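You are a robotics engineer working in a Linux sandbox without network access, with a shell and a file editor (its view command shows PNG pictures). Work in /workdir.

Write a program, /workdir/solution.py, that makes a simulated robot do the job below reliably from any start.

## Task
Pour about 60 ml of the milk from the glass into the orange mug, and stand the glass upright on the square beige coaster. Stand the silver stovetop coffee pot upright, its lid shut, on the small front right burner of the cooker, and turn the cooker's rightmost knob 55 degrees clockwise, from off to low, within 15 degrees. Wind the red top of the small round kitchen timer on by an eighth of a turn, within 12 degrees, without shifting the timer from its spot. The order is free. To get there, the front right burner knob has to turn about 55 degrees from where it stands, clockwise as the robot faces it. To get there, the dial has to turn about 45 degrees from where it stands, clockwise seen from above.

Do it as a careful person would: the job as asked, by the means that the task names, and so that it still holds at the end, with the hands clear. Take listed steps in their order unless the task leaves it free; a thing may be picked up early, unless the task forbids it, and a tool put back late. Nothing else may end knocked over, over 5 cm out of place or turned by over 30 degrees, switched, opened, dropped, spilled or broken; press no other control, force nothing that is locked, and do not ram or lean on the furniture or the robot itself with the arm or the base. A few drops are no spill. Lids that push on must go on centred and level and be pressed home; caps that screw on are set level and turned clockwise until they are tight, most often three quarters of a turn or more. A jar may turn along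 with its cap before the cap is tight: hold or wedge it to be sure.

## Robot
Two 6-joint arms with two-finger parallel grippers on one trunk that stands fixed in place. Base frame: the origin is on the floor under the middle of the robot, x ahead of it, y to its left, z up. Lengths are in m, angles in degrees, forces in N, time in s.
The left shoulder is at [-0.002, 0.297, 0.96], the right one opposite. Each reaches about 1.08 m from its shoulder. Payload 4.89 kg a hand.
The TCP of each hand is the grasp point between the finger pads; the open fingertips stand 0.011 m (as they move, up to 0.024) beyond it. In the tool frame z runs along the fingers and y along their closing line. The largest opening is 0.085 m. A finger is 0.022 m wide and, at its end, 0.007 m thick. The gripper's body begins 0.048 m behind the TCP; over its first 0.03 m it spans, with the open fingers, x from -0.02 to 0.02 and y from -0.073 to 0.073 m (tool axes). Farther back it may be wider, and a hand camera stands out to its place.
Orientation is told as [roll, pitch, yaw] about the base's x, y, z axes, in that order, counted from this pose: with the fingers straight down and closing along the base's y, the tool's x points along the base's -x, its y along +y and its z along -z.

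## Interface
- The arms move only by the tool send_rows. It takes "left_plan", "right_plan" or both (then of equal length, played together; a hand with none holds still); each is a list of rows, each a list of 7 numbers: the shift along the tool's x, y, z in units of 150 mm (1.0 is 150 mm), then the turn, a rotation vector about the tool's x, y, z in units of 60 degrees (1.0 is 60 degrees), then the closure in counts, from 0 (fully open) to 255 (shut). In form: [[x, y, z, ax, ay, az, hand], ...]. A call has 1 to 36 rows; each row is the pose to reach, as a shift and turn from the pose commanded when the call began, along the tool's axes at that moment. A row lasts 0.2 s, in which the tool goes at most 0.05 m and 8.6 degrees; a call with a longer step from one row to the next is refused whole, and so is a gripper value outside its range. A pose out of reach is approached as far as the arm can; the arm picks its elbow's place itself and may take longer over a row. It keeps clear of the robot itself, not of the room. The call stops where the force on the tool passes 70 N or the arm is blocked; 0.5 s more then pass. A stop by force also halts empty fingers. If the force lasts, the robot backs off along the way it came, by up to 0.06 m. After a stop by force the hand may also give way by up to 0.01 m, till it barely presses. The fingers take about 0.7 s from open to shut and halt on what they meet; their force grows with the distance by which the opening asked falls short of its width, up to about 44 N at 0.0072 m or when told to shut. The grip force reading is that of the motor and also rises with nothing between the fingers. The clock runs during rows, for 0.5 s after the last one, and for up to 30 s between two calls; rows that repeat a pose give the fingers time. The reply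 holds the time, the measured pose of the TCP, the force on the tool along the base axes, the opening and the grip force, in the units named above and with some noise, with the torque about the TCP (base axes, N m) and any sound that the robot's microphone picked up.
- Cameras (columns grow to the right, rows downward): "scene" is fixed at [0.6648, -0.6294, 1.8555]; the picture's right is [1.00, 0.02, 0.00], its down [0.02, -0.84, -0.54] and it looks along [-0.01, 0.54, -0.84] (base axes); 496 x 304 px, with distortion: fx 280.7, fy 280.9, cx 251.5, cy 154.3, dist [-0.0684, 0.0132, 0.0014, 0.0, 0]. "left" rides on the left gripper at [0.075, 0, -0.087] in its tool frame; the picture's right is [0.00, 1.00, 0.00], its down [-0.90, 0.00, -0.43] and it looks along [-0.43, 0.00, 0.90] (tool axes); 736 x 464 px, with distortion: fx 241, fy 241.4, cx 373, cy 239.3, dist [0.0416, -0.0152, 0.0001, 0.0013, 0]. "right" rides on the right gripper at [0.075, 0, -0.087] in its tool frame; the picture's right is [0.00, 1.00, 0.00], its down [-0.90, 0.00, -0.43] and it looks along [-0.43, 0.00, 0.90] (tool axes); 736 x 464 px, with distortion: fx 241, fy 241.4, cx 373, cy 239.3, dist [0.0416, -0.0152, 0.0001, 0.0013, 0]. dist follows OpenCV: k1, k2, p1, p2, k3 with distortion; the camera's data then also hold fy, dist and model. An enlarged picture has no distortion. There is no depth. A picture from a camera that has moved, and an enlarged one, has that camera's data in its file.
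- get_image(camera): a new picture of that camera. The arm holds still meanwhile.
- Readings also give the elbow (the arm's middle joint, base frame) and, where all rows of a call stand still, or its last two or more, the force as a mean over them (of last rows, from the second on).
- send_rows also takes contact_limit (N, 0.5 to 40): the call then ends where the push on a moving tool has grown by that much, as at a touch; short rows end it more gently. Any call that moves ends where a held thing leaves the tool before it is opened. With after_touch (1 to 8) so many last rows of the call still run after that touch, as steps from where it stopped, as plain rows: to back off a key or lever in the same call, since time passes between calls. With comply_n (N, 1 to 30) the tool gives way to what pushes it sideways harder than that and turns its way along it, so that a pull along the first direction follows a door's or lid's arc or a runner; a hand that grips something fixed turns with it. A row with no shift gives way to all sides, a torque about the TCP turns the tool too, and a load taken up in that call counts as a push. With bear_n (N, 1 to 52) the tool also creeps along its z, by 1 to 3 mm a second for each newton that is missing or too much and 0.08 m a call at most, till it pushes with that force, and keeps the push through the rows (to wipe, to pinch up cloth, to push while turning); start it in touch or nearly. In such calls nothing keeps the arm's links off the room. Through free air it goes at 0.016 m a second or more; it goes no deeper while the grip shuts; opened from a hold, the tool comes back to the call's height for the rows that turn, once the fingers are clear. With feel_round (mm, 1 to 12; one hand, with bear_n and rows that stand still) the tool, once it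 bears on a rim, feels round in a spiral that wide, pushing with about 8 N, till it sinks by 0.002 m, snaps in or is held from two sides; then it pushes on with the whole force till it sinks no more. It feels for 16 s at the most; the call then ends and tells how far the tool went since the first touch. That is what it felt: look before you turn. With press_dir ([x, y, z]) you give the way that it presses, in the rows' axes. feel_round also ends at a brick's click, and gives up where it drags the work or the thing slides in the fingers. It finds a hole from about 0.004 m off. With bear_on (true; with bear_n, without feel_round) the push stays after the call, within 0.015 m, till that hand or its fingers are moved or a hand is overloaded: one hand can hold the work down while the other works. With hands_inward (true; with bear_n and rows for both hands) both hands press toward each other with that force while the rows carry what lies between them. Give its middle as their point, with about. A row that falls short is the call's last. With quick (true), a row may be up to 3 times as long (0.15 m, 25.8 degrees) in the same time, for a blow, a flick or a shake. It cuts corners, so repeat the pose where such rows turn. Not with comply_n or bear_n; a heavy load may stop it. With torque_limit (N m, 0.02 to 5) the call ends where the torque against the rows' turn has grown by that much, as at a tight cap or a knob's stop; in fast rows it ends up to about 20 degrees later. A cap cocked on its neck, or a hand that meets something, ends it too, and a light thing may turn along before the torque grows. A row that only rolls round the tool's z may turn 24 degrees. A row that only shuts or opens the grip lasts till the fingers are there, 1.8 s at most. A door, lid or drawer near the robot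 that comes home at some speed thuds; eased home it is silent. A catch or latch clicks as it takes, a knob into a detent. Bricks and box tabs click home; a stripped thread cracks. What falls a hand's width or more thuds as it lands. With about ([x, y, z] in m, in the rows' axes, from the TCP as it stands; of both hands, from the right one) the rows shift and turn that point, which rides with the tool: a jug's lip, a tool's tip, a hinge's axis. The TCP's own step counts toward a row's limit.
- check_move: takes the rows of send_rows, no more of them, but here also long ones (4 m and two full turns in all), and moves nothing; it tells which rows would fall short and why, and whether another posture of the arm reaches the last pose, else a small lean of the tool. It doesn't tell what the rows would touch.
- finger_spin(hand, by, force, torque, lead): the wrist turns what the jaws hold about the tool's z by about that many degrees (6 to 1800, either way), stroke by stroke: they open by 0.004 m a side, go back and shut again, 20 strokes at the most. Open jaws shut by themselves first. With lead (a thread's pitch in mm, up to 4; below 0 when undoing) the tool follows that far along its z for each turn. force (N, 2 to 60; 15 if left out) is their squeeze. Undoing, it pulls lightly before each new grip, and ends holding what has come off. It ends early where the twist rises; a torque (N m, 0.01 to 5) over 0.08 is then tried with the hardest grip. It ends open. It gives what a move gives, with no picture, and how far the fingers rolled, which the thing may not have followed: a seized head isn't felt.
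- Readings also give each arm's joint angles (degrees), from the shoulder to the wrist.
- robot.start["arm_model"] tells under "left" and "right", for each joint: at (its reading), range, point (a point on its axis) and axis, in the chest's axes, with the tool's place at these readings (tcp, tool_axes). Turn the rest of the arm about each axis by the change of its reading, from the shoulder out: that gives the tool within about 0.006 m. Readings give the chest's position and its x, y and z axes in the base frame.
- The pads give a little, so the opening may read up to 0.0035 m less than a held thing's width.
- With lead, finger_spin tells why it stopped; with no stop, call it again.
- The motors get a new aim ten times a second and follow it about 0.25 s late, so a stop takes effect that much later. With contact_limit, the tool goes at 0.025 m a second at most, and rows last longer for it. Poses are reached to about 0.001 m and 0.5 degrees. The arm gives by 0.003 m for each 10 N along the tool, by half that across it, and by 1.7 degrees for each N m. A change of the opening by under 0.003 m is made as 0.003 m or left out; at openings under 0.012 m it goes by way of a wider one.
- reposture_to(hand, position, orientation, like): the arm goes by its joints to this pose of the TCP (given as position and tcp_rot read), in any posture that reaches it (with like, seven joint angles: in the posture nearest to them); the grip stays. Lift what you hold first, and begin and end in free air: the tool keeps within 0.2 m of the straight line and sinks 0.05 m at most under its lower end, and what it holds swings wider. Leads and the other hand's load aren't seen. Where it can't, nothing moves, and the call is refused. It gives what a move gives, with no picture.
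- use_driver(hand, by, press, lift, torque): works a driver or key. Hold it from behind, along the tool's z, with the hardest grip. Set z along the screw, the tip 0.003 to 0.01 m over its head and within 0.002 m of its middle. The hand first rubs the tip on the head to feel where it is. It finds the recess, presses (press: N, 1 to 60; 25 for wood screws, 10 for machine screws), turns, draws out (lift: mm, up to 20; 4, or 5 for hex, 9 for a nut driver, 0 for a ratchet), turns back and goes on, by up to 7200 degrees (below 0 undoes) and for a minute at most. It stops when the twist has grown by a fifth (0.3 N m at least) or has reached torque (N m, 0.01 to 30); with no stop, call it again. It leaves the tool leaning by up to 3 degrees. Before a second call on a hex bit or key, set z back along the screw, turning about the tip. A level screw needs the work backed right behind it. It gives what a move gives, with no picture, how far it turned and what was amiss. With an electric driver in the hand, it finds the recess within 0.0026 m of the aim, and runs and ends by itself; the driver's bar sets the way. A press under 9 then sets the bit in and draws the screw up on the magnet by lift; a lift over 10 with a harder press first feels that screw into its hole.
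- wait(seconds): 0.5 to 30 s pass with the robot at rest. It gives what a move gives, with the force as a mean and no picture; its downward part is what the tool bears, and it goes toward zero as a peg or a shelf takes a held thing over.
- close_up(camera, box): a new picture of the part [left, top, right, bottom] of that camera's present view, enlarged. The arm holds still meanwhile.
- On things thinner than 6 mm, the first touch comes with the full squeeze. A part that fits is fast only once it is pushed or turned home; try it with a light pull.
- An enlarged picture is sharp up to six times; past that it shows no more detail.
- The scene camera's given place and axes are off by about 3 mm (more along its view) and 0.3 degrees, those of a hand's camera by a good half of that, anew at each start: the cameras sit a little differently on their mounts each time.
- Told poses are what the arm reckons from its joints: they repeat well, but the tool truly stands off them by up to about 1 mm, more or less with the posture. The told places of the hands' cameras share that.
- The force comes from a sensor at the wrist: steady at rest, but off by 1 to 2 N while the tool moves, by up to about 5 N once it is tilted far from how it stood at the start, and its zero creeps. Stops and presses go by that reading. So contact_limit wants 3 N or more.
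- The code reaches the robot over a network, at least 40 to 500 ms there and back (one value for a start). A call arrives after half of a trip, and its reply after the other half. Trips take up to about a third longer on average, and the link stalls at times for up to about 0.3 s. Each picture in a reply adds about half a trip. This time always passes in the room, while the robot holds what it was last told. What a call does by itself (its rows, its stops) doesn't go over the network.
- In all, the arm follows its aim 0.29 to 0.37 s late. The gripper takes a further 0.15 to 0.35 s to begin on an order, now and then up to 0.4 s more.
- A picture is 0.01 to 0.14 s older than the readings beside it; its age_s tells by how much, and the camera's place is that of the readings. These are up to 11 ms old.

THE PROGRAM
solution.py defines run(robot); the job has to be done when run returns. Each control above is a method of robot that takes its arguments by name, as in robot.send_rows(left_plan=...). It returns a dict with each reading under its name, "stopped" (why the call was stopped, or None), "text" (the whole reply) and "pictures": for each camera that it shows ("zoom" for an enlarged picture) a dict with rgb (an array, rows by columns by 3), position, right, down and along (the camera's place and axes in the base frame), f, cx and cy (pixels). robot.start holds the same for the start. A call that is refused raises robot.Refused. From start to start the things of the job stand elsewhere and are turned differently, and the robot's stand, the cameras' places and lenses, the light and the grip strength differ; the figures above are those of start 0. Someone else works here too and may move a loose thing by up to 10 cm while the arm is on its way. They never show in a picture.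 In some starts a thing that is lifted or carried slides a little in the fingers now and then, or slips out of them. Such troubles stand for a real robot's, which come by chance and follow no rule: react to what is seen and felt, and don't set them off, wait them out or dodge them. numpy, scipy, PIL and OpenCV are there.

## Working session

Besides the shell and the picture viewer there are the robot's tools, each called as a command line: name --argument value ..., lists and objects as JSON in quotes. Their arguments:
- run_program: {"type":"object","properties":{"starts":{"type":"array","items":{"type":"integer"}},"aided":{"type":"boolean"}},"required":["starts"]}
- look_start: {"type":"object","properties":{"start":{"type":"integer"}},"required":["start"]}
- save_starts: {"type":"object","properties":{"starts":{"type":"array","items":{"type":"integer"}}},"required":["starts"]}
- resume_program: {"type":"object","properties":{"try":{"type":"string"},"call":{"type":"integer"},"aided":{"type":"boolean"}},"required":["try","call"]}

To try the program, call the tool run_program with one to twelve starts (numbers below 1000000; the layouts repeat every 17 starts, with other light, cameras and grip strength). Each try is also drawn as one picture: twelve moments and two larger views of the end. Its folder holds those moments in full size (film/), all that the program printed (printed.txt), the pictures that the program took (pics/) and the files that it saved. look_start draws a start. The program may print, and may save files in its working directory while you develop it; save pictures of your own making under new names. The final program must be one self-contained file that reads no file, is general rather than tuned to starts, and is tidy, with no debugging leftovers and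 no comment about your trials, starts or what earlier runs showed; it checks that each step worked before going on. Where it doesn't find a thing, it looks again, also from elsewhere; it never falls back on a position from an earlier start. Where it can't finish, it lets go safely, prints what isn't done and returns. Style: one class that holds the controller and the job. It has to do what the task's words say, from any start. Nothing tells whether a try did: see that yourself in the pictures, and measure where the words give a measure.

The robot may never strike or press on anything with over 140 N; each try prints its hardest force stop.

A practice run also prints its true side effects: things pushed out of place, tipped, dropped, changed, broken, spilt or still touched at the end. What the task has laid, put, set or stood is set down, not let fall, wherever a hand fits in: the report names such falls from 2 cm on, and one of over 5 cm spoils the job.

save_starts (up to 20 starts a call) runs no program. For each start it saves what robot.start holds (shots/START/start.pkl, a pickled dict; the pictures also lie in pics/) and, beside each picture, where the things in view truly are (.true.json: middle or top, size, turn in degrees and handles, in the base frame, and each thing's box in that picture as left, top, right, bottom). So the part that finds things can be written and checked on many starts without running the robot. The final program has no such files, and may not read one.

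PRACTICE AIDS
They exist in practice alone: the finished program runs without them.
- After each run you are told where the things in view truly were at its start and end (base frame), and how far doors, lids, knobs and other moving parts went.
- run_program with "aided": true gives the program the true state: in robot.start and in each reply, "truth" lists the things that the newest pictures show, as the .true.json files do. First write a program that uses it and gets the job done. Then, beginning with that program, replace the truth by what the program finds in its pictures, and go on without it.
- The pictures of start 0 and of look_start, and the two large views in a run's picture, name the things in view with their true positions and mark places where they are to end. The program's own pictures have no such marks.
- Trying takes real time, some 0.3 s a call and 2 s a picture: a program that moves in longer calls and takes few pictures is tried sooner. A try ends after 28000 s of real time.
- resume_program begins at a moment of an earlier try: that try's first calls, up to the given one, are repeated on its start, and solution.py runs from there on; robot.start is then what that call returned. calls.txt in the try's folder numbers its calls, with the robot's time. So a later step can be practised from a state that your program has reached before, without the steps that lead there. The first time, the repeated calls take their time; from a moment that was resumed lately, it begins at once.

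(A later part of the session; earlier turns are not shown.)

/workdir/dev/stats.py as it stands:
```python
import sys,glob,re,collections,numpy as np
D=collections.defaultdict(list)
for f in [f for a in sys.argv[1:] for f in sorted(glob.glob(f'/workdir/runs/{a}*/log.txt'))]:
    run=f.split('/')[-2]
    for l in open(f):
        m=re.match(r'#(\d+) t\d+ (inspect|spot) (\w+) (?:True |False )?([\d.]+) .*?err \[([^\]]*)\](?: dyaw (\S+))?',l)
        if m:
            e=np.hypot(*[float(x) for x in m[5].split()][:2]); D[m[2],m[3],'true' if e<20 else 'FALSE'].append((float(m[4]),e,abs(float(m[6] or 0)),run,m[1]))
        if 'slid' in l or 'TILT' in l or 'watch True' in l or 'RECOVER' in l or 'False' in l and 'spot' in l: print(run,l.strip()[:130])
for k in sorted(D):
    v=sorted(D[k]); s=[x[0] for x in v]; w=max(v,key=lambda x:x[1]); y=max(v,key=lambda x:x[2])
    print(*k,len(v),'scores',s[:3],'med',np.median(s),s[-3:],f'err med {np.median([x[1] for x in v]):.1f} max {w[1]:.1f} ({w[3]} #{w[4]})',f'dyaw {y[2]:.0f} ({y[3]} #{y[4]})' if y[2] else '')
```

```bash
cd /workdir; cat dev/p_see.py
```

```text
    # ---------------------------------------------------------------- seeing

    def calibrate(self):
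        """Notes each camera's lens and mount; the fingers in its picture tell how far off a hand's camera sits."""
        for camera in CAMERAS:
            view = prepare(self.robot.start["pictures"][camera], np.zeros(3))
            mount = frame(view["eye"], view["axes"].T)
            if camera in HANDS:
                edges = strokes(apply(self.pose(camera), np.r_[HAND_EDGES, HAND_EDGES * [1, -1, 1]]), 8)
                error, match = best_of(lambda errors, slack: edge_match(
                    view, *(points - (errors @ view["axes"])[:, None] for points in edges), slack),
                    np.zeros(3), [0.0075] * 3, [0.0015] * 3, 0.0002)
                self.camera_error[camera] = error * (match > 0.4)
                mount = np.linalg.inv(self.pose(camera)) @ mount
            self.cameras[camera] = (mount, view["lens"], view["shades"].shape[1::-1])

    def align_scene(self):
        """Tells how far off the fixed camera sits, by the things that the hands' cameras have seen from nearer by."""
        for view in self.overview(["scene"]).values():
            error, match = best_of(lambda errors, slack: sum(
                likeness(view, name, shifted(pose, -errors @ view["axes"]), slack) for name, pose in self.things.items()),
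                np.zeros(3), [0.024] * 3, [0.003, 0.003, 0.008])
            self.camera_error["scene"] += error * (match > 1)

    def camera_pose(self, camera):
        mount = self.cameras[camera][0]
        return self.pose(camera) @ mount if camera in HANDS else mount

    def look(self, camera, middle, reach, blur=0.9):
        """An enlarged view of a box in space; None if the camera does not show it."""
        place, (_, lens, size) = self.camera_pose(camera), self.cameras[camera]
        corners = middle + reach * np.array(list(product((-1, 1), repeat=3)))
        pixels = project({"eye": place[:3, 3], "axes": place[:3, :3].T, "lens": lens}, corners)
        box = np.clip(np.r_[pixels.min(0), pixels.max(0)], 0, size * 2).astype(int)
        if (box[2:] - box[:2]).min() < 20 or ((corners - place[:3, 3]) @ place[:3, 2]).max() < 0.05:
            return None
        picture = self.robot.close_up(camera=camera, box=box.tolist())["pictures"]["zoom"]
        return prepare(picture, self.camera_error[camera], blur)

    def look_at(self, camera, name, pose):
        """An enlarged view of a thing; None also if an arm is in the way."""
        parts = np.array(SOLIDS[name])
        width, height = (parts[:, 0] + parts[:, 2]).max(), parts[:, 4].max()
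        middle = pose[:3, 3] + height / 2 * pose[:3, 2]
        sight = np.linspace(self.camera_pose(camera)[:3, 3], middle, 60)
        for hand in HANDS:
            _, _, centres, radii = self.arm(hand, self.pose(hand)[None], self.sideways(hand))
            if (np.linalg.norm(sight[:, None] - centres, axis=-1) < radii).any():
                return None
        return self.look(camera, middle, np.array([width, width, height / 2]) + 0.012, 1.8)

    def overview(self, cameras=CAMERAS):
        """The worktop as each camera shows it."""
        middle, reach = np.r_[self.burner[:2] + WORKTOP_MIDDLE, COUNTER + 0.05], np.r_[WORKTOP_REACH, 0.05]
        views = {camera: self.look(camera, middle, reach) for camera in cameras}
        return {camera: view for camera, view in views.items() if view}

    def find_cooker(self):
        """Finds the front right burner by the pattern of all four."""
        views = [prepare(self.robot.get_image(camera=hand)["pictures"][hand], self.camera_error[hand]) for hand in HANDS]
        views.append(prepare(self.robot.start["pictures"]["scene"], np.zeros(3)))
        found, match = best_of(lambda places, slack: sum(
            share * likeness(view, "cooker", frame(places), slack) for share, view in zip((0.5, 0.3, 0.2), views)),
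            [0.6, 0.3, BURNER_TOP], [0.3, 0.4, 0], [0.008] * 3)
        if match > 0.15:
            self.burner = found

    @staticmethod
    def fit(name, view, pose, reach, coloured=True):
        """How well the view shows a thing that stands near a pose, and where."""
        def poses(values):
            return frame(values[..., :3], spin(UP, values[..., 3]))

        values, match = best_of(lambda values, slack: likeness(view, name, poses(values), slack, coloured),
                                np.r_[pose[:3, 3], azimuth_of(pose[:3, 0])], [reach, reach, 0, 12 * (name == "coaster")],
                                [0.002] * 3 + [3])
        return match, poses(values)

    def inspect(self, name, pose):
        """Looks closely at a likely place of a thing: how well each camera sees it, and where the best placed one does."""
        close = [view for view in (self.look_at(camera, name, pose) for camera in CAMERAS) if view]
        if not close:
            return np.zeros(1), pose
        matches, poses = map(np.array, zip(*(self.fit(name, view, pose, 0.012) for view in close)))
        rays = np.array([view["eye"] for view in close]) - pose[:3, 3]
        trust = matches * (matches >= 0.7 * matches.max()) * rays[:, 2] / (rays ** 2).sum(1)
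        return matches, with_handle(name, close, poses[trust.argmax()])

    def upright(self, name, places, yaws):
        """The poses of a thing that stands at these places, on whatever is there."""
        heights = np.full(places.shape[:-1], COUNTER)
        for low, high in FURNITURE[1:3] + self.burner * [1, 1, 0]:
            heights = np.where(((places > low[:2]) & (places < high[:2])).all(-1), high[2], heights)
        if name == "glass" and "coaster" in self.things:
            heights += COASTER_TOP * (np.linalg.norm(places - self.things["coaster"][:2, 3], axis=-1) < 0.045)
        return frame(np.concatenate([places, heights[..., None]], -1), spin(UP, yaws))

    def find(self, name, views, middle, reach):
        """Searches a part of the worktop for a thing. A known thing keeps its place unless it is seen better at another."""
        known = self.things.get(name)
        others = self.solids([other for other in self.standing() if other != name and {other, name} != {"glass", "coaster"}])

        def score(values, slack):
            poses = self.upright(name, values[:, :2], values[:, 2])
            free = self.from_solids(poses[:, None, :3, 3] + 0.003 * UP, 0, others) > 0.5 * SOLIDS[name][0][2]
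            free &= (name == "pot") | (values[:, 1] < self.burner[1] - COOKER_SIDE)
            return free * np.mean([likeness(view, name, poses, slack) for view in views.values()], 0)

        reach = np.r_[reach, 45 if name == "coaster" else 0]
        places, matches = peaks(score, np.r_[middle, 0], reach, np.array([0.006, 0.006, 15]), 3)
        poses = self.upright(name, places[:, :2], places[:, 2])
        if known is not None and apart(poses[0], known) < MOVED:
            return
        sights = [self.inspect(name, pose) for pose in poses[matches > max(0.7 * matches[0], 0.05)]]
        sights = [sight for sight in sights if sight[0].max() > SURE[name]]
        if sights and known is not None:
            sights.append(self.inspect(name, known))
        if sights:
            pose = max(sights, key=lambda sight: sight[0].sum())[1]
            if known is None or apart(pose, known) > MOVED:
                self.things[name] = pose

    def survey(self, *names):
        """Searches for what is not known yet, from one lookout after another, till the named things are."""
        for shift in LOOKOUTS:
            if self.burner is not None and all(name in self.things for name in names):
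                break
            for hand in HANDS[::1 if shift[1] > 0 else -1]:
                self.move(hand, shifted(self.rest_pose(hand, False), shift))
            if self.burner is None:
                self.find_cooker()
            if self.burner is not None:
                views = self.overview()
                for name in SOLIDS:
                    if name not in self.things:
                        self.find(name, views, self.burner[:2] + WORKTOP_MIDDLE, WORKTOP_REACH)
        if self.burner is None:
            raise RuntimeError("the cooker was not found")
        for hand in HANDS:
            self.rest(hand)

    def watch(self):
        """Looks the worktop over, and returns whether anything has been moved."""
        before, views = dict(self.things), self.overview()
        for name in self.standing():
            self.find(name, views, before[name][:2, 3], [0.126, 0.126])
        return any(apart(before[name], self.things[name]) > MOVED for name in before)

    def review(self):
        """Measures each thing anew near its last place, and searches the whole worktop for those that are not there."""
        self.watch()
        names = self.standing()
        for name in names:
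            matches, self.things[name] = self.inspect(name, self.things[name])
            if matches.max() < FAINT:
                del self.things[name]
        self.survey(*names)

    def spot(self, hand, name):
        """Measures a thing from close by with the hand's own camera. Returns that view, or None if it is not there."""
        view = self.look_at(hand, name, self.things[name])
        if view is None:
            return None
        (match, pose), (farther, _) = (self.fit(name, view, self.things[name], reach, False) for reach in (0.016, 0.05))
        if match < max(FAINT, farther - 0.1):
            return None
        self.things[name] = pose
        if name == "glass":
            self.note_milk(view, pose)
        return view

    def check_load(self, hand):
        """Makes sure that the load is still held, and returns whether it has slid in the fingers."""
        name, grip = self.held[hand]
        if not self.grips(hand):
            raise RuntimeError(f"the {name} has slipped out of the fingers")
        if name != "glass":
            return False
        view = self.look_at(hand, name, self.pose(hand) @ grip)

        def grips(values):
            return frame(np.zeros(3), spin(LEFT, values[..., 3])) @ grip @ frame(values[..., :3])

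        def score(values, slack):
            return likeness(view, name, self.pose(hand) @ grips(values), slack, False)

        near, match = best_of(score, np.zeros(4), [0.003, 0.001, 0.002, 1], [0.001, 0.001, 0.001, 1])
        far, better = best_of(score, [0, near[1], -0.012, 0], [0.008, 0, 0.016, 12], [0.002, 0.002, 0.002, 2])
        ends = apply(np.array([grip, grips(far)]), np.array([0 * UP, GLASS_TOP * UP]))
        slid = better > max(match + 0.04, FAINT) and np.linalg.norm(ends[1] - ends[0], axis=1).max() > 0.005
        if slid:
            self.held[hand] = (name, grips(far))
        self.note_milk(view, self.pose(hand) @ grips(far if slid else near))
        return slid

    def note_milk(self, view, pose):
        """Reads the milk's level, unless the glass is tilted or the camera looks into it too steeply."""
        milk, match = milk_seen(view, pose)
        if match > 0.2 and pose[2, 2] > 0.998 and unit(view["eye"] - pose[:3, 3] - 0.05 * UP)[2] < 0.87:
            self.milk.append(milk)

    def read_knob(self, hand, knob):
        """Notes the knob's angle, clockwise from off, and returns where the middle of its bar is."""
        view = self.look(hand, knob, np.full(3, 0.03))
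        values, match = best_of(
            lambda values, slack: likeness(view, "knob", frame(values[:, :3], spin(AHEAD, values[:, 3]) @ KNOB_AXES), slack),
            np.r_[knob, 70], [0.006, 0.016, 0.002, 85], [0.002, 0.002, 0.002, 5])
        if match < FAINT:
            raise RuntimeError("the knob was not recognised")
        self.knob_at = values[3]
        return values[:3]
```

```bash
cd /workdir; cat dev/p_job.py; cat dev/x_log.py
```

```text
    # -------------------------------------------------------------- handling

    def need(self, *names):
        self.survey(*names)
        for name in names:
            if name not in self.things:
                raise RuntimeError(f"the {name} was not found")

    def expect(self, hand, name):
        """Measures a thing from close by; it has to be about where the plan had it."""
        planned = self.things[name]
        view = self.spot(hand, name)
        if view is None or apart(planned, self.things[name]) > MOVED:
            raise RuntimeError(f"the {name} is not where it was")
        return view

    def grip(self, hand, name, pose, width):
        """Creeps to the pose and shuts the fingers on a thing."""
        if self.feel(hand, pose):
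            raise RuntimeError(f"the fingers met something on their way to the {name}")
        if name == "glass":
            self.expect(hand, name)
        self.width[hand] = width
        self.set_gap(hand, 0.0)
        if not self.grips(hand):
            raise RuntimeError(f"the fingers missed the {name}")

    def let_go(self, hand, back):
        """Opens the fingers and draws them back."""
        self.set_gap(hand, min(self.state[hand + "_finger_gap"] + 0.024, OPEN))
        if hand in self.held:
            name, grip = self.held.pop(hand)
            pose = self.pose(hand) @ grip
            self.things[name] = self.upright(name, pose[:2, 3], azimuth_of(pose[:3, 0]))
        self.move(hand, backed(self.pose(hand), back), step=0.03, eased=True)

    def target(self, name):
        return self.burner if name == "pot" else self.things["coaster"][:3, 3] + COASTER_TOP * UP

    def delivered(self, name):
        known = name in self.standing() and (name == "pot" or "coaster" in self.things)
        return known and apart(self.things[name], frame(self.target(name))) < 0.014

    def plan_carry(self, name):
        """The hand, the grasp and its width with which a thing can be taken to where it belongs, and whether it can pour.

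        A grasp that cannot pour will do only if there is no other, and to move the glass to the coaster for a new one.
        """
        pouring = name == "glass" and self.milk_owed() > 0
        for must_pour in (True, False) if pouring and not self.delivered(name) else (pouring,):
            for height, out, pitch, width in GRASPS[name]:
                for hand in HANDS[::1 if name == "pot" else -1]:
                    with suppress(RuntimeError):
                        grasp = self.plan_grasp(hand, name, height, out, pitch)
                        grip, start = np.linalg.inv(grasp), shifted(self.things[name] @ grasp, 0.02 * UP)
                        self.plan_set_down(hand, (name, grip), self.target(name), start)
                        if must_pour:
                            self.plan_pour(hand, grip, 48, 74, start)
                        return hand, grasp, width, must_pour
        raise RuntimeError(f"there is no room to handle the {name}")

    def take(self, name, hand, grasp, width):
        """Grips a thing, looking again and again on the way."""
        self.rest(hand, sideways=grasp[2, 2] > -0.9)
        self.gap[hand] = OPEN
        self.travel(hand, backed(self.things[name] @ grasp, 0.12))
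        if self.watch():
            raise RuntimeError("something has been moved")
        for near in (0.07, 0.06):
            self.expect(hand, name)
            way = through([self.pose(hand), *(backed(self.things[name] @ grasp, by) for by in (near, 0))], step=0.01)
            if self.clearance(hand, way, self.sideways(hand), ignore=[name], handles=False).min() < 0:
                raise RuntimeError(f"the way to the {name} is not clear")
            self.move(hand, backed(self.things[name] @ grasp, near), step=0.025)
        self.grip(hand, name, self.things[name] @ grasp, width)
        self.held[hand] = (name, np.linalg.inv(self.pose(hand)) @ self.things[name])
        self.least_room = min(ROOM_BY_ROUND)

    def lift(self, hand):
        self.move(hand, shifted(self.pose(hand), 0.02 * UP), step=0.02, eased=True)
        self.check_load(hand)

    def lower(self, hand, pose):
        """Lowers the load till it touches, and lets go. A touch that comes too early has to be felt thrice."""
        for _ in range(3):
            self.feel(hand, shifted(pose, -0.012 * UP))
            if self.pose(hand)[2, 3] < pose[2, 3] + 0.004:
                break
        self.let_go(hand, 0.12)

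    def deliver(self, hand):
        """Stands the load where it belongs."""
        name = self.held[hand][0]
        for _ in range(4):
            pose = self.plan_set_down(hand, self.held[hand], self.target(name), self.pose(hand))
            self.travel(hand, shifted(pose, 0.025 * UP))
            if not any([self.check_load(hand), self.watch()]):
                self.lower(hand, pose)
                self.expect(hand, name)
                return
        raise RuntimeError(f"the {name} could not be set down")

    def put_aside(self, hand):
        """Stands the load on a free spot near where it was taken from, or failing that right below the hand."""
        name, grip = self.held[hand]
        places = self.things[name][:2, 3] + np.mgrid[-0.2:0.21:0.04, -0.2:0.21:0.04].reshape(2, -1).T
        spots = self.upright(name, places, np.zeros(len(places)))
        level = (abs(places - self.burner[:2] - WORKTOP_MIDDLE + [0, 0.14]) < WORKTOP_REACH - [0.04, 0.2]).all(1)
        free = self.from_solids(spots[:, None, :3, 3], SOLIDS[name][0][2], self.solids(self.standing())) > 0.005
        spots = spots[free & (level | (apart(spots, self.things[name]) < 0.01))]
        for spot in spots[np.argsort(apart(spots, self.things[name]))][:20]:
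            with suppress(RuntimeError):
                pose = self.plan_set_down(hand, (name, grip), spot[:3, 3], self.pose(hand))
                self.travel(hand, shifted(pose, 0.025 * UP))
                break
        else:
            load = self.pose(hand) @ grip
            pose = self.upright(name, load[:2, 3], azimuth_of(load[:3, 0])) @ np.linalg.inv(grip)
        self.lower(hand, pose)

    def recover(self):
        """Frees the hands, takes them to their lookouts and looks at everything anew."""
        self.least_room = min(ROOM_BY_ROUND)
        for hand in HANDS:
            if hand in self.held and self.grips(hand) and self.sideways(hand):
                self.put_aside(hand)
            elif hand in self.held or self.clearance(hand, self.pose(hand)[None], self.sideways(hand))[0] < 0.025:
                self.let_go(hand, 0.08)
            self.rest(hand)
        self.review()

    # ---------------------------------------------------------------- the job

    def swing_pot(self):
        """Turns the pot where it stands, so that its handle is out of the way. The handle alone would not hold it level."""
        for carrier, hand in product(HANDS, HANDS):
            with suppress(RuntimeError):
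                grasp, turn = self.plan_swing(hand, carrier)
                break
        else:
            raise RuntimeError("there is no room to handle the pot")
        self.take("pot", hand, grasp, HANDLE_WIDTH)
        turns = np.linspace(0, turn, int(abs(turn) / 5) + 2)
        self.follow(hand, turned(self.pose(hand), self.things["pot"][:3, 3], UP, turns))
        self.let_go(hand, 0.12)
        self.rest(hand)
        self.review()

    def place_pot(self):
        self.need("pot")
        try:
            hand, grasp, width, _ = self.plan_carry("pot")
        except RuntimeError:
            self.swing_pot()
            self.need("pot")
            hand, grasp, width, _ = self.plan_carry("pot")
        self.take("pot", hand, grasp, width)
        self.lift(hand)
        self.deliver(hand)

    def milk_owed(self):
        """The millilitres that are still to go into the mug; none once it is about enough."""
        if self.milk_at_first is None:
            return POUR_ML
        owed = POUR_ML - (self.milk_at_first - np.median(self.milk)) if self.milk else 0
        return owed if owed > 9 else 0

    def pour(self, hand):
        """Tips the glass over the mug just so far and so long that what is owed runs out.

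        Returns False, with nothing poured, if the glass has slid or something has been moved meanwhile.
        """
        if not self.milk:
            raise RuntimeError("the milk's level was not seen")
        milk, grip = np.median(self.milk), self.held[hand][1]
        onset, end = tilt_that_keeps(milk), tilt_that_keeps(milk - self.milk_owed() - 1.7 * np.sqrt(self.milk_owed()))
        option = self.plan_pour(hand, grip, onset, end, self.pose(hand))

        def poses(*tilts):
            return self.pour_poses(grip, *option, np.hstack(tilts), onset)[0]

        self.travel(hand, poses(0)[0])
        if any([self.check_load(hand), self.watch()]):
            return False
        mug = self.things["mug"]
        if self.spot(hand, "mug") is None and self.inspect("mug", mug)[0].max() < SURE["mug"]:
            raise RuntimeError("the mug is not where it was")
        self.things["mug"] = (mug + self.things["mug"]) / 2
        ready = onset - 10
        tipping = ready * (1 - np.cos(np.linspace(0, np.pi, 16))) / 2
        self.move(hand, poses(0)[0], eased=True)
        self.follow(hand, poses(tipping))
        if any([self.check_load(hand), self.watch()]):
            return False
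        if self.milk_at_first is None:
            self.milk_at_first = milk
        self.milk = []
        self.follow(hand, poses(np.linspace(ready, end, 13), [end] * 8, np.linspace(end, ready, 7)[1:], [ready] * 3))
        self.follow(hand, poses(tipping[::-1], [0] * 6))
        self.check_load(hand)
        return True

    def serve_milk(self):
        self.need("glass", "mug", "coaster")
        hand, grasp, width, can_pour = self.plan_carry("glass")
        self.take("glass", hand, grasp, width)
        self.lift(hand)
        for _ in range(5):
            if not can_pour or not self.milk_owed() or self.pour(hand):
                break
        self.deliver(hand)

    def turn_knob(self):
        hand, knob = "left", self.burner + KNOB_FROM_BURNER
        pitch = self.plan_knob(hand, knob)
        self.rest(hand, True)
        self.gap[hand] = KNOB_GAP
        self.travel(hand, backed(self.knob_pose(knob, pitch, self.knob_at), 0.06))
        knob = self.read_knob(hand, knob)
        for _ in range(3):
            if abs(self.knob_at - KNOB_TURN) > 7:
                grasp = self.knob_pose(knob, pitch, self.knob_at)
                self.move(hand, backed(grasp, 0.035))
                self.grip(hand, "knob", grasp, KNOB_WIDTH)
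                self.follow(hand, self.knob_pose(knob, pitch, np.r_[np.linspace(self.knob_at, KNOB_TURN + 1, 14)]))
                self.let_go(hand, 0.06)
                self.read_knob(hand, knob)

    def sight_timer(self, hand, yaw):
        """Looks at the timer's side from above and a little aside."""
        pose = backed(self.dial_pose(yaw), 0.08)
        self.travel(hand, shifted(pose, 0.06 * pose[:3, 0]))
        return timer_side(self.expect(hand, "timer"), self.things["timer"])

    def twist_dial(self, hand, yaw, turn):
        """Turns the timer's top clockwise, pressing down so that its base stays put."""
        yaw = self.plan_dial(hand, yaw, turn)
        self.travel(hand, backed(self.dial_pose(yaw), 0.08))
        self.expect(hand, "timer")
        self.move(hand, backed(self.dial_pose(yaw), 0.04))
        self.grip(hand, "timer", self.dial_pose(yaw), DIAL_WIDTH)
        self.follow(hand, np.array([self.pose(hand)] * 5), bear_n=15)
        turns = np.r_[0, np.linspace(0, -turn, 12), -turn]
        self.follow(hand, turned(self.pose(hand), self.pose(hand)[:3, 3], UP, turns), bear_n=15)
        self.wound += turn
        self.let_go(hand, 0.08)

    def wind_timer(self):
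        self.need("timer")
        hand = "left" if self.things["timer"][1, 3] > -0.05 else "right"
        for by in (0, -95, 95, 170):
            yaw = self.plan_dial(hand, self.bearing(hand, self.things["timer"][:3, 3]) + by, 0)
            before, wound = self.sight_timer(hand, yaw), self.wound
            if before[1] is not None:
                break
        for _ in range(3):
            if abs(self.wound - TIMER_TURN) > 6:
                self.twist_dial(hand, yaw, TIMER_TURN + 2 - self.wound)
                self.wound = wound + timer_wound(before, self.sight_timer(hand, yaw), self.wound - wound)

    def left_to_do(self):
        """What is not done yet, each with the step that does it."""
        checks = [("the coffee pot is not on its burner", self.place_pot, self.delivered("pot")),
                  ("the milk is not poured", self.serve_milk, not self.milk_owed()),
                  ("the glass is not on the coaster", self.serve_milk, self.delivered("glass")),
                  ("the knob is not at low", self.turn_knob, abs(self.knob_at - KNOB_TURN) < 10),
                  ("the timer is not wound", self.wind_timer, abs(self.wound - TIMER_TURN) < 8)]
        return {what: step for what, step, done in checks if not done}

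    def attempt(self, step):
        """Does a step, takes the hands away and looks at the result; after a trouble, gets ready for another go."""
        try:
            step()
            for hand in HANDS:
                self.gap[hand] = OPEN
                self.rest(hand)
            self.watch()
        except (RuntimeError, self.robot.Refused) as trouble:
            print(f"Trouble: {trouble}.")
            self.recover()

    def work(self):
        """Goes through the open steps in rounds, asking for less room in each. Knob and timer come last."""
        self.calibrate()
        self.survey(*SOLIDS)
        self.align_scene()
        steps = self.place_pot, self.serve_milk, self.turn_knob, self.wind_timer
        for room, step in (*product(ROOM_BY_ROUND, steps[:2]), *product(ROOM_BY_ROUND, steps)):
            if step in self.left_to_do().values():
                self.least_room = room
                self.attempt(step)


def run(robot):
    job = KitchenJob(robot)
    try:
        job.work()
    except (RuntimeError, robot.Refused) as trouble:
        print(f"Giving up: {trouble}.")
    undone = job.left_to_do()
    print(f"Not done: {'; '.join(undone)}." if undone else "The job is done.")


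# DEV logging wrapper
import time as _time, sys
_KEYS = (('glass', 'milk glass', 0), ('mug', 'mug', 0.0195), ('pot', 'stovetop coffee pot', 0.019), ('timer', 'kitchen timer', 0), ('coaster', 'coaster', 0), ('shaker', 'salt shaker', 0))
_log = open('log.txt', 'w')
def L(*a): print(*a, file=_log, flush=True)
class _Robot:
    def __init__(s, r):
        s.r, s.start, s.Refused, s.T, s.n, s.t = r, r.start, r.Refused, {}, 0, 0; s.note(r.start)
    def note(s, d):
        for t in d.get('truth', []): s.T[t['name']] = t
        s.t = d.get('t', s.t)
    def __getattr__(s, k):
        def call(**a):
            d = getattr(s.r, k)(**a); s.n += 1; s.note(d)
            extra = [l for l in d['text'].split('\n') if l.startswith(('heard', 'stopped'))]
            if extra: L(f'   #{s.n} t{s.t}', [e[:90].replace(': the force on the tool changed by as much as was asked; the commanded pose now', '')[:60] for e in extra])
            return d
        return call
_Base = KitchenJob
class KitchenJob(_Base):
    def __init__(s, robot): super().__init__(_Robot(robot)); s.last = s.far = 0
    def tag(s): return f'#{s.robot.n} t{s.robot.t:.0f}'
    def err(s, name, pose=None):
        pose = s.things.get(name) if pose is None else pose
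        if pose is None: return 'none'
        out = f'{np.round(pose[:3, 3], 3)} yaw {azimuth_of(pose[:3, 0]):.0f}'
        for n, k, off in _KEYS:
            if n == name and k in s.robot.T:
                t = s.robot.T[k]; p = np.array(t['centre']) - off * heading(t['yaw']); p[2] = t['foot_top_z'][0]
                p[:2] -= (0.05 * pose[:2, 2] if n == 'glass' else 0)
                out += f' err {np.round((pose[:3, 3] - p) * 1000, 1)}' + (f" dyaw {(azimuth_of(pose[:3, 0]) - t['yaw'] + 180) % 360 - 180:.0f}" if off else '') + (f" TILT {t['tilt']}" if t['tilt'] else '')
        return out
    def fit(s, *a):
        r = _Base.fit(*a); s.far, s.last = r[0], s.far if a[3] > 0.03 else r[0]; return r
    def find_cooker(s):
        super().find_cooker(); t = s.robot.T.get('front right burner')
        L(s.tag(), 'cooker', s.burner, t and np.round((s.burner - t['top']) * 1000, 1))
    def align_scene(s):
        super().align_scene(); L(s.tag(), 'errors', {k: np.round(v * 1000, 1) for k, v in s.camera_error.items()})
    def inspect(s, name, pose):
        r = super().inspect(name, pose); L(s.tag(), 'inspect', name, round(r[0].max(), 2), s.err(name, r[1]), np.round(r[0], 2)); return r
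    def spot(s, hand, name):
        r = super().spot(hand, name); L(s.tag(), 'spot', name, r is not None, round(s.last, 2), s.err(name), f'far {s.far:.2f}', np.round(s.milk[-1:], 1) if name == 'glass' else ''); return r
    def watch(s):
        t = _time.process_time(); r = super().watch(); L(s.tag(), 'watch', r, f'{_time.process_time() - t:.1f}s'); return r
    def check_load(s, hand):
        r = super().check_load(hand); n, g = s.held[hand]; c = s.pose(hand) @ g
        L(s.tag(), 'load', n, 'slid' if r else '', s.state[hand + '_finger_gap'], s.err(n, c), f'tilt {np.degrees(np.arccos(min(c[2, 2], 1))):.0f}', np.round(s.milk[-1:], 1) if n == 'glass' else ''); return r
    def take(s, name, hand, grasp, width):
        L(s.tag(), 'take', name, hand, width); super().take(name, hand, grasp, width)
    def plan_swing(s, *a):
        r = super().plan_swing(*a); L(s.tag(), 'swing', a, r[1]); return r
    def plan_pour(s, hand, grip, onset, end, start):
        o = super().plan_pour(hand, grip, onset, end, start)
        s.pour_note = f'az {o[0]:.0f} gamma {o[1] - o[0]:.0f} lift {s.pour_poses(grip, *o, np.zeros(1), onset)[1] * 1000:.0f} onset {onset:.1f} end {end:.1f}'
        L(s.tag(), 'plan pour', s.pour_note); return o
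    def follow(s, hand, poses, **o):
        tipping = len(poses) in (16, 22) and hand in s.held and s.held[hand][0] == 'glass' and sys._getframe(1).f_code.co_name == 'pour'
        if tipping and len(poses) == 16: s.weigh(hand); s.w = [s.weigh(hand), s.weigh(hand)]
        r = super().follow(hand, poses, **o)
        if tipping and len(poses) == 22: s.w += [s.weigh(hand), s.weigh(hand)]
        return r
    def pour(s, hand):
        before, s.w = np.median(s.milk), []; r = super().pour(hand)
        print('pour', s.pour_note, f'milk {before:.1f} ->', np.round(s.milk, 1), 'N', np.round(s.w, 2)); return r
    def read_knob(s, hand, knob):
        r = super().read_knob(hand, knob); t = s.robot.T.get('front right burner knob')
        L(s.tag(), 'knob', s.knob_at, t and (t['now'], np.round((r - t['centre'] + [0.013, 0, 0]) * 1000, 1))); return r
    def sight_timer(s, hand, yaw):
        r = super().sight_timer(hand, yaw); L(s.tag(), 'timer yaw', yaw, 'mark', r[1], s.robot.T.get('dial', {}).get('now')); return r
    def attempt(s, step):
        L(s.tag(), '==', step.__name__); super().attempt(step)
    def recover(s):
        L(s.tag(), 'RECOVER'); super().recover()
    def work(s):
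        try: super().work()
        finally: print(f'poured {(s.milk_at_first or 0) - np.median(s.milk or [0]):.1f} of {s.milk_at_first or 0:.0f} knob {s.knob_at:.0f} wound {s.wound:.0f} t {s.robot.t:.0f}')
```

```bash
cd /workdir; ls runs | tail -30; python3 dev/stats.py 013 | grep -v TILT; cat runs/013_start42/log.txt; cat runs/013_start42/printed.txt
```

```text
010_start25
010_start27
011_start28
011_start29
011_start30
011_start31
011_start32
011_start34
011_start50
011_start52
012_start36
012_start37
012_start38
012_start39
012_start40
012_start41
012_start45
012_start46
012_start49
012_start51
013_start42
013_start44
013_start47
013_start48
013_start53
013_start54
013_start58
013_start60
013_start62
013_start67
013_start60 #98 t94 load glass slid 0.0648 [ 0.688 -0.139  0.932] yaw -0 err [ 0.2 -1.   3.2] tilt 4 [144.8]
inspect coaster FALSE 8 scores [0.0, 0.0, 0.0] med 0.085 [0.18, 0.19, 0.27] err med 121.1 max 136.8 (013_start54 #90) 
inspect coaster true 21 scores [0.0, 0.33, 0.48] med 0.87 [0.93, 0.94, 0.94] err med 3.1 max 16.8 (013_start42 #60) 
inspect glass true 12 scores [0.66, 0.66, 0.68] med 0.73 [0.79, 0.79, 0.84] err med 1.5 max 8.9 (013_start47 #19) 
inspect mug true 12 scores [0.77, 0.8, 0.81] med 0.845 [0.86, 0.9, 0.9] err med 1.8 max 10.0 (013_start47 #13) dyaw 8 (013_start47 #13)
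inspect pot true 12 scores [0.72, 0.74, 0.74] med 0.76 [0.79, 0.79, 0.8] err med 2.6 max 3.6 (013_start47 #16) dyaw 3 (013_start67 #16)
inspect shaker FALSE 12 scores [0.0, 0.0, 0.0] med 0.13 [0.17, 0.17, 0.18] err med 75.5 max 138.3 (013_start42 #76) 
inspect shaker true 3 scores [0.58, 0.58, 0.59] med 0.58 [0.58, 0.58, 0.59] err med 2.5 max 2.8 (013_start60 #59) 
inspect timer FALSE 1 scores [0.2] med 0.2 [0.2] err med 135.3 max 135.3 (013_start54 #109) 
inspect timer true 12 scores [0.83, 0.83, 0.83] med 0.855 [0.88, 0.88, 0.89] err med 1.3 max 3.0 (013_start44 #10) 
spot glass true 40 scores [0.41, 0.44, 0.45] med 0.59 [0.69, 0.73, 0.73] err med 2.4 max 6.6 (013_start54 #95) 
spot mug true 11 scores [0.65, 0.68, 0.7] med 0.74 [0.78, 0.82, 0.83] err med 2.5 max 6.1 (013_start54 #110) dyaw 8 (013_start47 #78)
spot pot true 34 scores [0.44, 0.46, 0.47] med 0.6 [0.72, 0.74, 0.75] err med 1.3 max 5.7 (013_start54 #65) dyaw 4 (013_start60 #79)
spot timer true 43 scores [0.72, 0.74, 0.75] med 0.82 [0.89, 0.9, 0.91] err med 1.5 max 2.9 (013_start47 #125) 
#4 t5 cooker [0.595712  0.3302848 0.928    ] [0.7 0.3 0. ]
#10 t5 inspect timer 0.86 [ 0.53 -0.09  0.91] yaw 0 err [ 0.4 -1.2  0. ] [0.85 0.86 0.82]
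#13 t5 inspect mug 0.81 [ 0.889 -0.049  0.91 ] yaw -172 err [-1.2 -3.6  0. ] dyaw 1 [0.68 0.81 0.8 ]
#16 t5 inspect pot 0.75 [0.68  0.031 0.91 ] yaw 109 err [ 1.5 -0.4  0. ] dyaw 1 [0.75 0.73 0.68]
#19 t5 inspect glass 0.77 [ 0.801 -0.213  0.91 ] yaw 0 err [-0.3 -2.1  0. ] [0.77 0.67 0.75]
#22 t5 inspect coaster 0.93 [ 0.554 -0.431  0.91 ] yaw 51 err [-0.8 -2.   0. ] [0.86 0.81 0.93]
#25 t5 inspect coaster 0.93 [ 0.554 -0.43   0.91 ] yaw -38 err [-0.6 -1.4  0. ] [0.86 0.78 0.93]
#27 t5 inspect shaker 0.56 [ 0.852 -0.403  0.91 ] yaw 0 [0.56 0.54]
#28 t5 errors {'left': array([0.1, 0.7, 2.6]), 'right': array([ 0.8,  0.7, -0.3]), 'scene': array([-3. ,  1. , -2.7])}
#28 t5 == place_pot
#28 t5 take pot right 0.081
#34 t24 inspect coaster 0.0 [ 0.468 -0.529  0.91 ] yaw -0 err [ -87.  -100.2    0. ] [0.]
#35 t24 inspect coaster 0.0 [ 0.522 -0.343  0.91 ] yaw -30 err [-33.   85.8   0. ] [0.]
#35 t24 watch False 0.8s
#36 t24 spot pot True 0.61 [0.677 0.033 0.91 ] yaw 109 err [-2.   0.8  0. ] dyaw 1 far 0.61 
#38 t27 spot pot True 0.53 [0.678 0.032 0.91 ] yaw 109 err [-1.2  0.4  0. ] dyaw 1 far 0.53 
#42 t36 load pot  0.0784 [0.678 0.032 0.93 ] yaw 109 err [-1.1 -0.1  0.6] dyaw 2 tilt 0 
#43 t42 load pot  0.0784 [0.596 0.331 0.954] yaw 100 err [-2.5  0.1  0.2] dyaw 2 tilt 0 
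#46 t42 watch False 0.5s
   #47 t45.5 ['stopped in row 9 (right hand): the force on the tool changed']
#50 t49 spot pot True 0.74 [0.594 0.328 0.928] yaw 100 err [-3.7 -1.4  0. ] dyaw 3 far 0.74 
#55 t58 watch False 0.6s
#55 t58 == serve_milk
#55 t58 plan pour az 34 gamma 60 lift 28 onset 48.0 end 74.0
#55 t58 take glass right 0.0635
#60 t66 inspect coaster 0.0 [ 0.434 -0.479  0.91 ] yaw 15 err [-120.8  -50.     0. ] [0.]
#60 t66 inspect coaster 0.0 [ 0.56  -0.413  0.91 ] yaw -30 err [ 5.2 16.   0. ] [0.]
#60 t66 watch False 0.6s
#61 t66 spot glass True 0.67 [ 0.799 -0.21   0.91 ] yaw 0 err [-2.   0.7  0. ] far 0.67 [106.9]
#63 t68 spot glass True 0.66 [ 0.799 -0.211  0.91 ] yaw 0 err [-2.   0.4  0. ] far 0.66 [106.9]
#66 t74 spot glass True 0.55 [ 0.801 -0.211  0.91 ] yaw 0 err [-0.4 -0.1  0. ] far 0.55 [103.7]
#69 t78 load glass  0.0628 [ 0.801 -0.211  0.93 ] yaw 0 err [-1.2  1.5 -0. ] tilt 0 [106.9]
#69 t78 plan pour az 24 gamma 70 lift 11 onset 57.6 end 73.9
#71 t81 load glass slid 0.0644 [ 0.892 -0.198  0.935] yaw 9 err [-1.8  1.3  1.1] TILT 1 tilt 0 [106.9]
#75 t81 inspect shaker 0.0 [ 0.919 -0.424  0.91 ] yaw 0 err [ 66.1 -23.6   0. ] [0.]
#76 t81 inspect shaker 0.01 [ 0.949 -0.439  0.91 ] yaw 0 err [ 96.  -39.2   0. ] [0.01]
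#76 t81 inspect shaker 0.0 [ 0.804 -0.529  0.91 ] yaw 0 err [ -49.4 -129.2    0. ] [0.]
#76 t81 watch False 0.8s
#76 t81 plan pour az 24 gamma -70 lift 25 onset 57.6 end 73.9
#78 t91 load glass  0.0644 [0.782 0.054 0.951] yaw 9 err [-1.7  1.1  1. ] TILT 1 tilt 0 [106.1]
#81 t91 watch False 0.6s
#82 t91 spot mug True 0.68 [ 0.886 -0.044  0.91 ] yaw -172 err [-4.3  1.2  0. ] dyaw 1 far 0.68 
#88 t102 load glass slid 0.0644 [0.802 0.036 1.001] yaw 12 err [-11.2   3.6  21. ] TILT 48 tilt 45 [106.1]
#91 t102 watch False 0.6s
#91 t102 plan pour az 34 gamma 70 lift 24 onset 57.6 end 73.9
#93 t111 load glass slid 0.0644 [ 0.92  -0.195  0.959] yaw 19 err [-0.3  0.7  6.1] TILT 8 tilt 9 [106.1]
#96 t111 watch False 0.6s
#96 t111 plan pour az 24 gamma -70 lift 23 onset 57.6 end 73.9
#98 t120 load glass  0.0644 [0.778 0.055 0.948] yaw 9 err [-1.3  0.5 -0.5] TILT 1 tilt 0 [106.1]
#101 t120 watch False 0.6s
#102 t120 spot mug True 0.7 [ 0.886 -0.044  0.91 ] yaw -172 err [-4.3  1.3  0. ] dyaw 1 far 0.70 
#108 t132 load glass  0.0644 [0.804 0.031 1.003] yaw 19 err [-1.6  1.4 24.4] TILT 47 tilt 47 [106.1]
#111 t132 watch False 0.6s
#116 t149 load glass  0.0644 [0.778 0.057 0.948] yaw 9 err [-1.1 -0.2 -0.2] TILT 1 tilt 0 [48.2]
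#118 t156 load glass  0.0644 [ 0.553 -0.431  0.942] yaw -30 err [-0.8  0.5 -0.9] TILT 1 tilt 0 [48.9]
#121 t156 watch False 0.6s
   #122 t160.1 ['stopped in row 9 (right hand): the force on the tool changed']
#125 t164 spot glass True 0.68 [ 0.554 -0.431  0.917] yaw -30 err [-0.5  0.4  0. ] far 0.68 [47.4]
#130 t170 watch False 0.6s
#130 t170 == turn_knob
#133 t179 knob -0.3999999999999999 (0.0, array([ 2. ,  0.3, -3. ]))
   #137 t189.4 ['heard: click']
#140 t193 knob 55.0 (55.8, array([ 5. ,  4.9, -3.3]))
#145 t201 watch False 0.6s
#145 t201 == wind_timer
#147 t205 spot timer True 0.82 [ 0.529 -0.09   0.91 ] yaw 0 err [-1.  -0.9  0. ] far 0.82 
#147 t205 timer yaw 40.0 mark None 0.0
#149 t209 spot timer True 0.76 [ 0.53  -0.091  0.91 ] yaw 0 err [ 0.5 -2.   0. ] far 0.76 
#149 t209 timer yaw -60.0 mark 119 0.0
#151 t210 spot timer True 0.84 [ 0.53 -0.09  0.91] yaw 0 err [-0.  -1.2  0. ] far 0.84 
#160 t228 spot timer True 0.8 [ 0.531 -0.091  0.91 ] yaw 0 err [ 0.4 -1.5  0. ] far 0.80 
#160 t228 timer yaw -60.0 mark 118 45.0
#164 t231 watch False 0.5s
pour az 24 gamma 70 lift 11 onset 57.6 end 73.9 milk 106.9 -> [106.9 106.9 103.7 106.9 106.9] N []
pour az 24 gamma -70 lift 25 onset 57.6 end 73.9 milk 106.9 -> [106.9 106.9 103.7 106.9 106.9 106.1] N [3.63 3.63]
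pour az 34 gamma 70 lift 24 onset 57.6 end 73.9 milk 106.9 -> [106.9 106.9 103.7 106.9 106.9 106.1] N []
pour az 24 gamma -70 lift 23 onset 57.6 end 73.9 milk 106.9 -> [48.2] N [3.62 3.59 2.27 2.25]
poured 58.7 of 107 knob 55 wound 46 t 231
The job is done.
```

```bash
cd /workdir; cat runs/013_start47/log.txt; cat runs/013_start47/printed.txt; echo; grep -v inspect runs/013_start67/log.txt | head -30
```

```text
#4 t3 cooker [0.643712  0.2794048 0.928    ] [-1.3 -0.6  0. ]
#10 t3 inspect timer 0.88 [ 0.605 -0.058  0.91 ] yaw 0 err [-2.   0.7  0. ] [0.86 0.81 0.88]
#13 t3 inspect mug 0.77 [ 0.961 -0.088  0.91 ] yaw -64 err [-9.9 -1.7  0. ] dyaw 8 [0.09 0.73 0.77]
#16 t3 inspect pot 0.8 [ 0.806 -0.002  0.91 ] yaw -69 err [-3.6  0.4  0. ] dyaw 1 [0.8  0.68 0.7 ]
#19 t3 inspect glass 0.79 [ 0.928 -0.305  0.91 ] yaw 0 err [-8.8  1.6  0. ] [0.79 0.68 0.73]
#22 t3 inspect coaster 0.86 [ 0.817 -0.325  0.91 ] yaw -37 err [-6.3  1.1  0. ] [0.85 0.86 0.82]
#25 t3 inspect coaster 0.87 [ 0.817 -0.325  0.91 ] yaw 53 err [-6.3  1.1  0. ] [0.86 0.87 0.81]
#28 t3 inspect shaker 0.74 [ 0.944 -0.445  0.91 ] yaw 0 [0.5  0.43 0.74]
#29 t3 errors {'left': array([ 1. ,  0.1, -0.5]), 'right': array([-0.8, -0.2,  0. ]), 'scene': array([8.5, 2. , 6.7])}
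#29 t3 == place_pot
#29 t3 take pot left 0.081
#34 t23 watch False 0.6s
#35 t23 spot pot True 0.69 [ 0.812 -0.003  0.91 ] yaw -69 err [ 2.3 -0.8  0. ] dyaw 1 far 0.69 
#37 t26 spot pot True 0.63 [ 0.811 -0.003  0.91 ] yaw -69 err [ 1.1 -0.4  0. ] dyaw 1 far 0.63 
#41 t35 load pot  0.0803 [ 0.811 -0.002  0.93 ] yaw -69 err [ 0.7  0.5 -0.3] dyaw 2 tilt 0 
#42 t40 load pot  0.0803 [0.645 0.279 0.952] yaw -50 err [0.5 0.3 1. ] dyaw 2 tilt 0 
#45 t40 watch False 0.5s
   #46 t44.2 ['stopped in row 9 (left hand): the force on the tool changed ']
#49 t48 spot pot True 0.75 [0.645 0.279 0.928] yaw -50 err [0.8 0.1 0. ] dyaw 2 far 0.75 
#54 t54 watch False 0.6s
#54 t54 == serve_milk
#54 t54 plan pour az 20 gamma 80 lift 33 onset 48.0 end 74.0
#54 t54 take glass right 0.064
#59 t63 watch False 0.6s
#60 t63 spot glass True 0.59 [ 0.939 -0.305  0.91 ] yaw 0 err [1.6 2.1 0. ] far 0.59 [132.2]
#62 t66 spot glass True 0.5 [ 0.939 -0.305  0.91 ] yaw 0 err [1.9 1.8 0. ] far 0.50 [131.4]
#65 t71 spot glass True 0.49 [ 0.939 -0.305  0.91 ] yaw 0 err [1.9 1.8 0. ] far 0.49 [131.4]
#68 t75 load glass  0.0624 [ 0.939 -0.305  0.93 ] yaw 0 err [ 1.4  0.9 -0.4] tilt 0 [131.4]
#68 t75 plan pour az 20 gamma 80 lift 26 onset 51.7 end 67.8
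#70 t77 load glass  0.0624 [ 0.978 -0.237  0.96 ] yaw 13 err [1.3 1.1 0. ] tilt 0 [131.4]
#74 t77 inspect shaker 0.17 [ 0.906 -0.409  0.91 ] yaw 0 err [-37.   40.9   0. ] [0.17]
#75 t77 inspect shaker 0.13 [ 0.829 -0.499  0.91 ] yaw 0 err [-114.   -48.8    0. ] [0.13]
#77 t77 inspect shaker 0.14 [ 0.914 -0.354  0.91 ] yaw 0 err [-28.7  95.6   0. ] [0.14 0.08]
#77 t77 watch False 0.8s
#78 t77 spot mug True 0.65 [ 0.972 -0.085  0.91 ] yaw -64 err [0.9 1.9 0. ] dyaw 8 far 0.65 
#84 t90 load glass  0.0624 [ 0.976 -0.194  1.004] yaw 12 err [ 1.3  1.1 22.4] TILT 42 tilt 42 [131.4]
#87 t90 watch False 0.5s
#92 t107 load glass  0.0616 [ 0.985 -0.235  0.96 ] yaw 13 err [ 0.3  0.1 -1.6] TILT 1 tilt 0 []
#94 t110 load glass  0.0616 [ 0.817 -0.326  0.942] yaw 0 err [ 0.2 -0.  -1.4] TILT 2 tilt 0 []
#97 t110 watch False 0.6s
   #98 t114.6 ['stopped in row 10 (right hand): the force on the tool change']
#101 t118 spot glass True 0.59 [ 0.817 -0.322  0.917] yaw -0 err [1.  1.7 0. ] far 0.59 [77.]
#106 t125 watch False 0.6s
#106 t125 == turn_knob
#109 t134 knob -0.3999999999999999 (0.0, array([ 0.3, -0.3, -3.1]))
   #113 t144.7 ['heard: click']
#116 t149 knob 49.2 (49.6, array([ 5.5,  5.7, -5.4]))
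#121 t157 watch False 0.6s
#121 t157 == wind_timer
#123 t161 spot timer True 0.81 [ 0.606 -0.06   0.91 ] yaw 0 err [-1.5 -0.6  0. ] far 0.81 
#123 t161 timer yaw 30.0 mark None 0.0
#125 t165 spot timer True 0.76 [ 0.605 -0.057  0.91 ] yaw 0 err [-2.3  1.8  0. ] far 0.76 
#125 t165 timer yaw -60.0 mark None 0.0
#128 t175 spot timer True 0.87 [ 0.608 -0.058  0.91 ] yaw 0 err [1.4 0.6 0. ] far 0.87 
#128 t175 timer yaw 130.0 mark 272 0.0
#130 t176 spot timer True 0.9 [ 0.608 -0.058  0.91 ] yaw 0 err [1.4 0.6 0. ] far 0.90 
#139 t194 spot timer True 0.87 [ 0.611 -0.057  0.91 ] yaw 0 err [ 1.6 -0.2  0. ] far 0.87 
#139 t194 timer yaw 130.0 mark 272 46.2
#143 t199 watch False 0.5s
pour az 20 gamma 80 lift 26 onset 51.7 end 67.8 milk 131.8 -> [] N [11.63 11.62 11.84 11.81]
poured 54.8 of 132 knob 49 wound 46 t 199
The job is done.

#4 t3 cooker [0.6472832 0.2811584 0.928    ] [2.3 1.2 0. ]
#29 t3 errors {'left': array([0.4, 0.6, 0.5]), 'right': array([-1.3,  0.1, -1.5]), 'scene': array([ 6.5,  3.9, -7.2])}
#29 t3 == place_pot
#29 t3 take pot right 0.081
#34 t21 watch False 0.6s
#35 t21 spot pot True 0.6 [0.688 0.019 0.91 ] yaw 153 err [-1.1  1.2  0. ] dyaw -3 far 0.60 
#37 t24 spot pot True 0.55 [0.687 0.019 0.91 ] yaw 153 err [-1.9  0.7  0. ] dyaw -3 far 0.55 
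#41 t33 load pot  0.0803 [0.687 0.019 0.929] yaw 153 err [-0.9  0.   0.1] dyaw -3 tilt 0 
#42 t38 load pot  0.0803 [0.647 0.282 0.955] yaw 140 err [-0.7  0.7  0.6] dyaw -4 tilt 1 
#45 t38 watch False 0.6s
   #46 t41.0 ['stopped in row 9 (right hand): the force on the tool changed']
#49 t45 spot pot True 0.67 [0.647 0.282 0.928] yaw 140 err [-1.   0.1  0. ] dyaw -3 far 0.67 
#54 t53 watch False 0.5s
#54 t53 == serve_milk
#54 t53 plan pour az 23 gamma 60 lift 28 onset 48.0 end 74.0
#54 t53 take glass right 0.0635
#59 t61 watch False 0.6s
#60 t61 spot glass True 0.73 [ 0.754 -0.182  0.91 ] yaw 0 err [-0.6  0.1  0. ] far 0.73 [144.8]
#62 t64 spot glass True 0.69 [ 0.754 -0.182  0.91 ] yaw 0 err [-0.6  0.4  0. ] far 0.69 [144.8]
#65 t69 spot glass True 0.59 [ 0.755 -0.182  0.91 ] yaw 0 err [0.2 0.4 0. ] far 0.59 [143.9]
#68 t72 load glass  0.062 [ 0.755 -0.182  0.93 ] yaw 0 err [ 0.   0.3 -0.2] tilt 0 [144.8]
#68 t72 plan pour az 23 gamma 60 lift 17 onset 48.0 end 65.0
#70 t76 load glass  0.062 [ 0.866 -0.224  0.964] yaw 34 err [-0.1  0.5  0.2] tilt 0 [146.4]
#73 t76 watch False 0.5s
#74 t76 spot mug True 0.78 [ 0.887 -0.079  0.91 ] yaw 30 err [0.2 1.2 0. ] dyaw -7 far 0.78 
#80 t87 load glass  0.062 [ 0.871 -0.181  1.005] yaw 27 err [-1.1 -0.2 25.6] TILT 38 tilt 38 [146.4]
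#83 t87 watch False 0.6s
#88 t103 load glass  0.062 [ 0.865 -0.225  0.963] yaw 34 err [-0.6  1.   0.2] tilt 0 [87.9]
#90 t107 load glass  0.062 [ 0.67  -0.406  0.942] yaw 10 err [-0.1  0.5  0. ] tilt 0 [86.3]
#93 t107 watch False 0.6s
```

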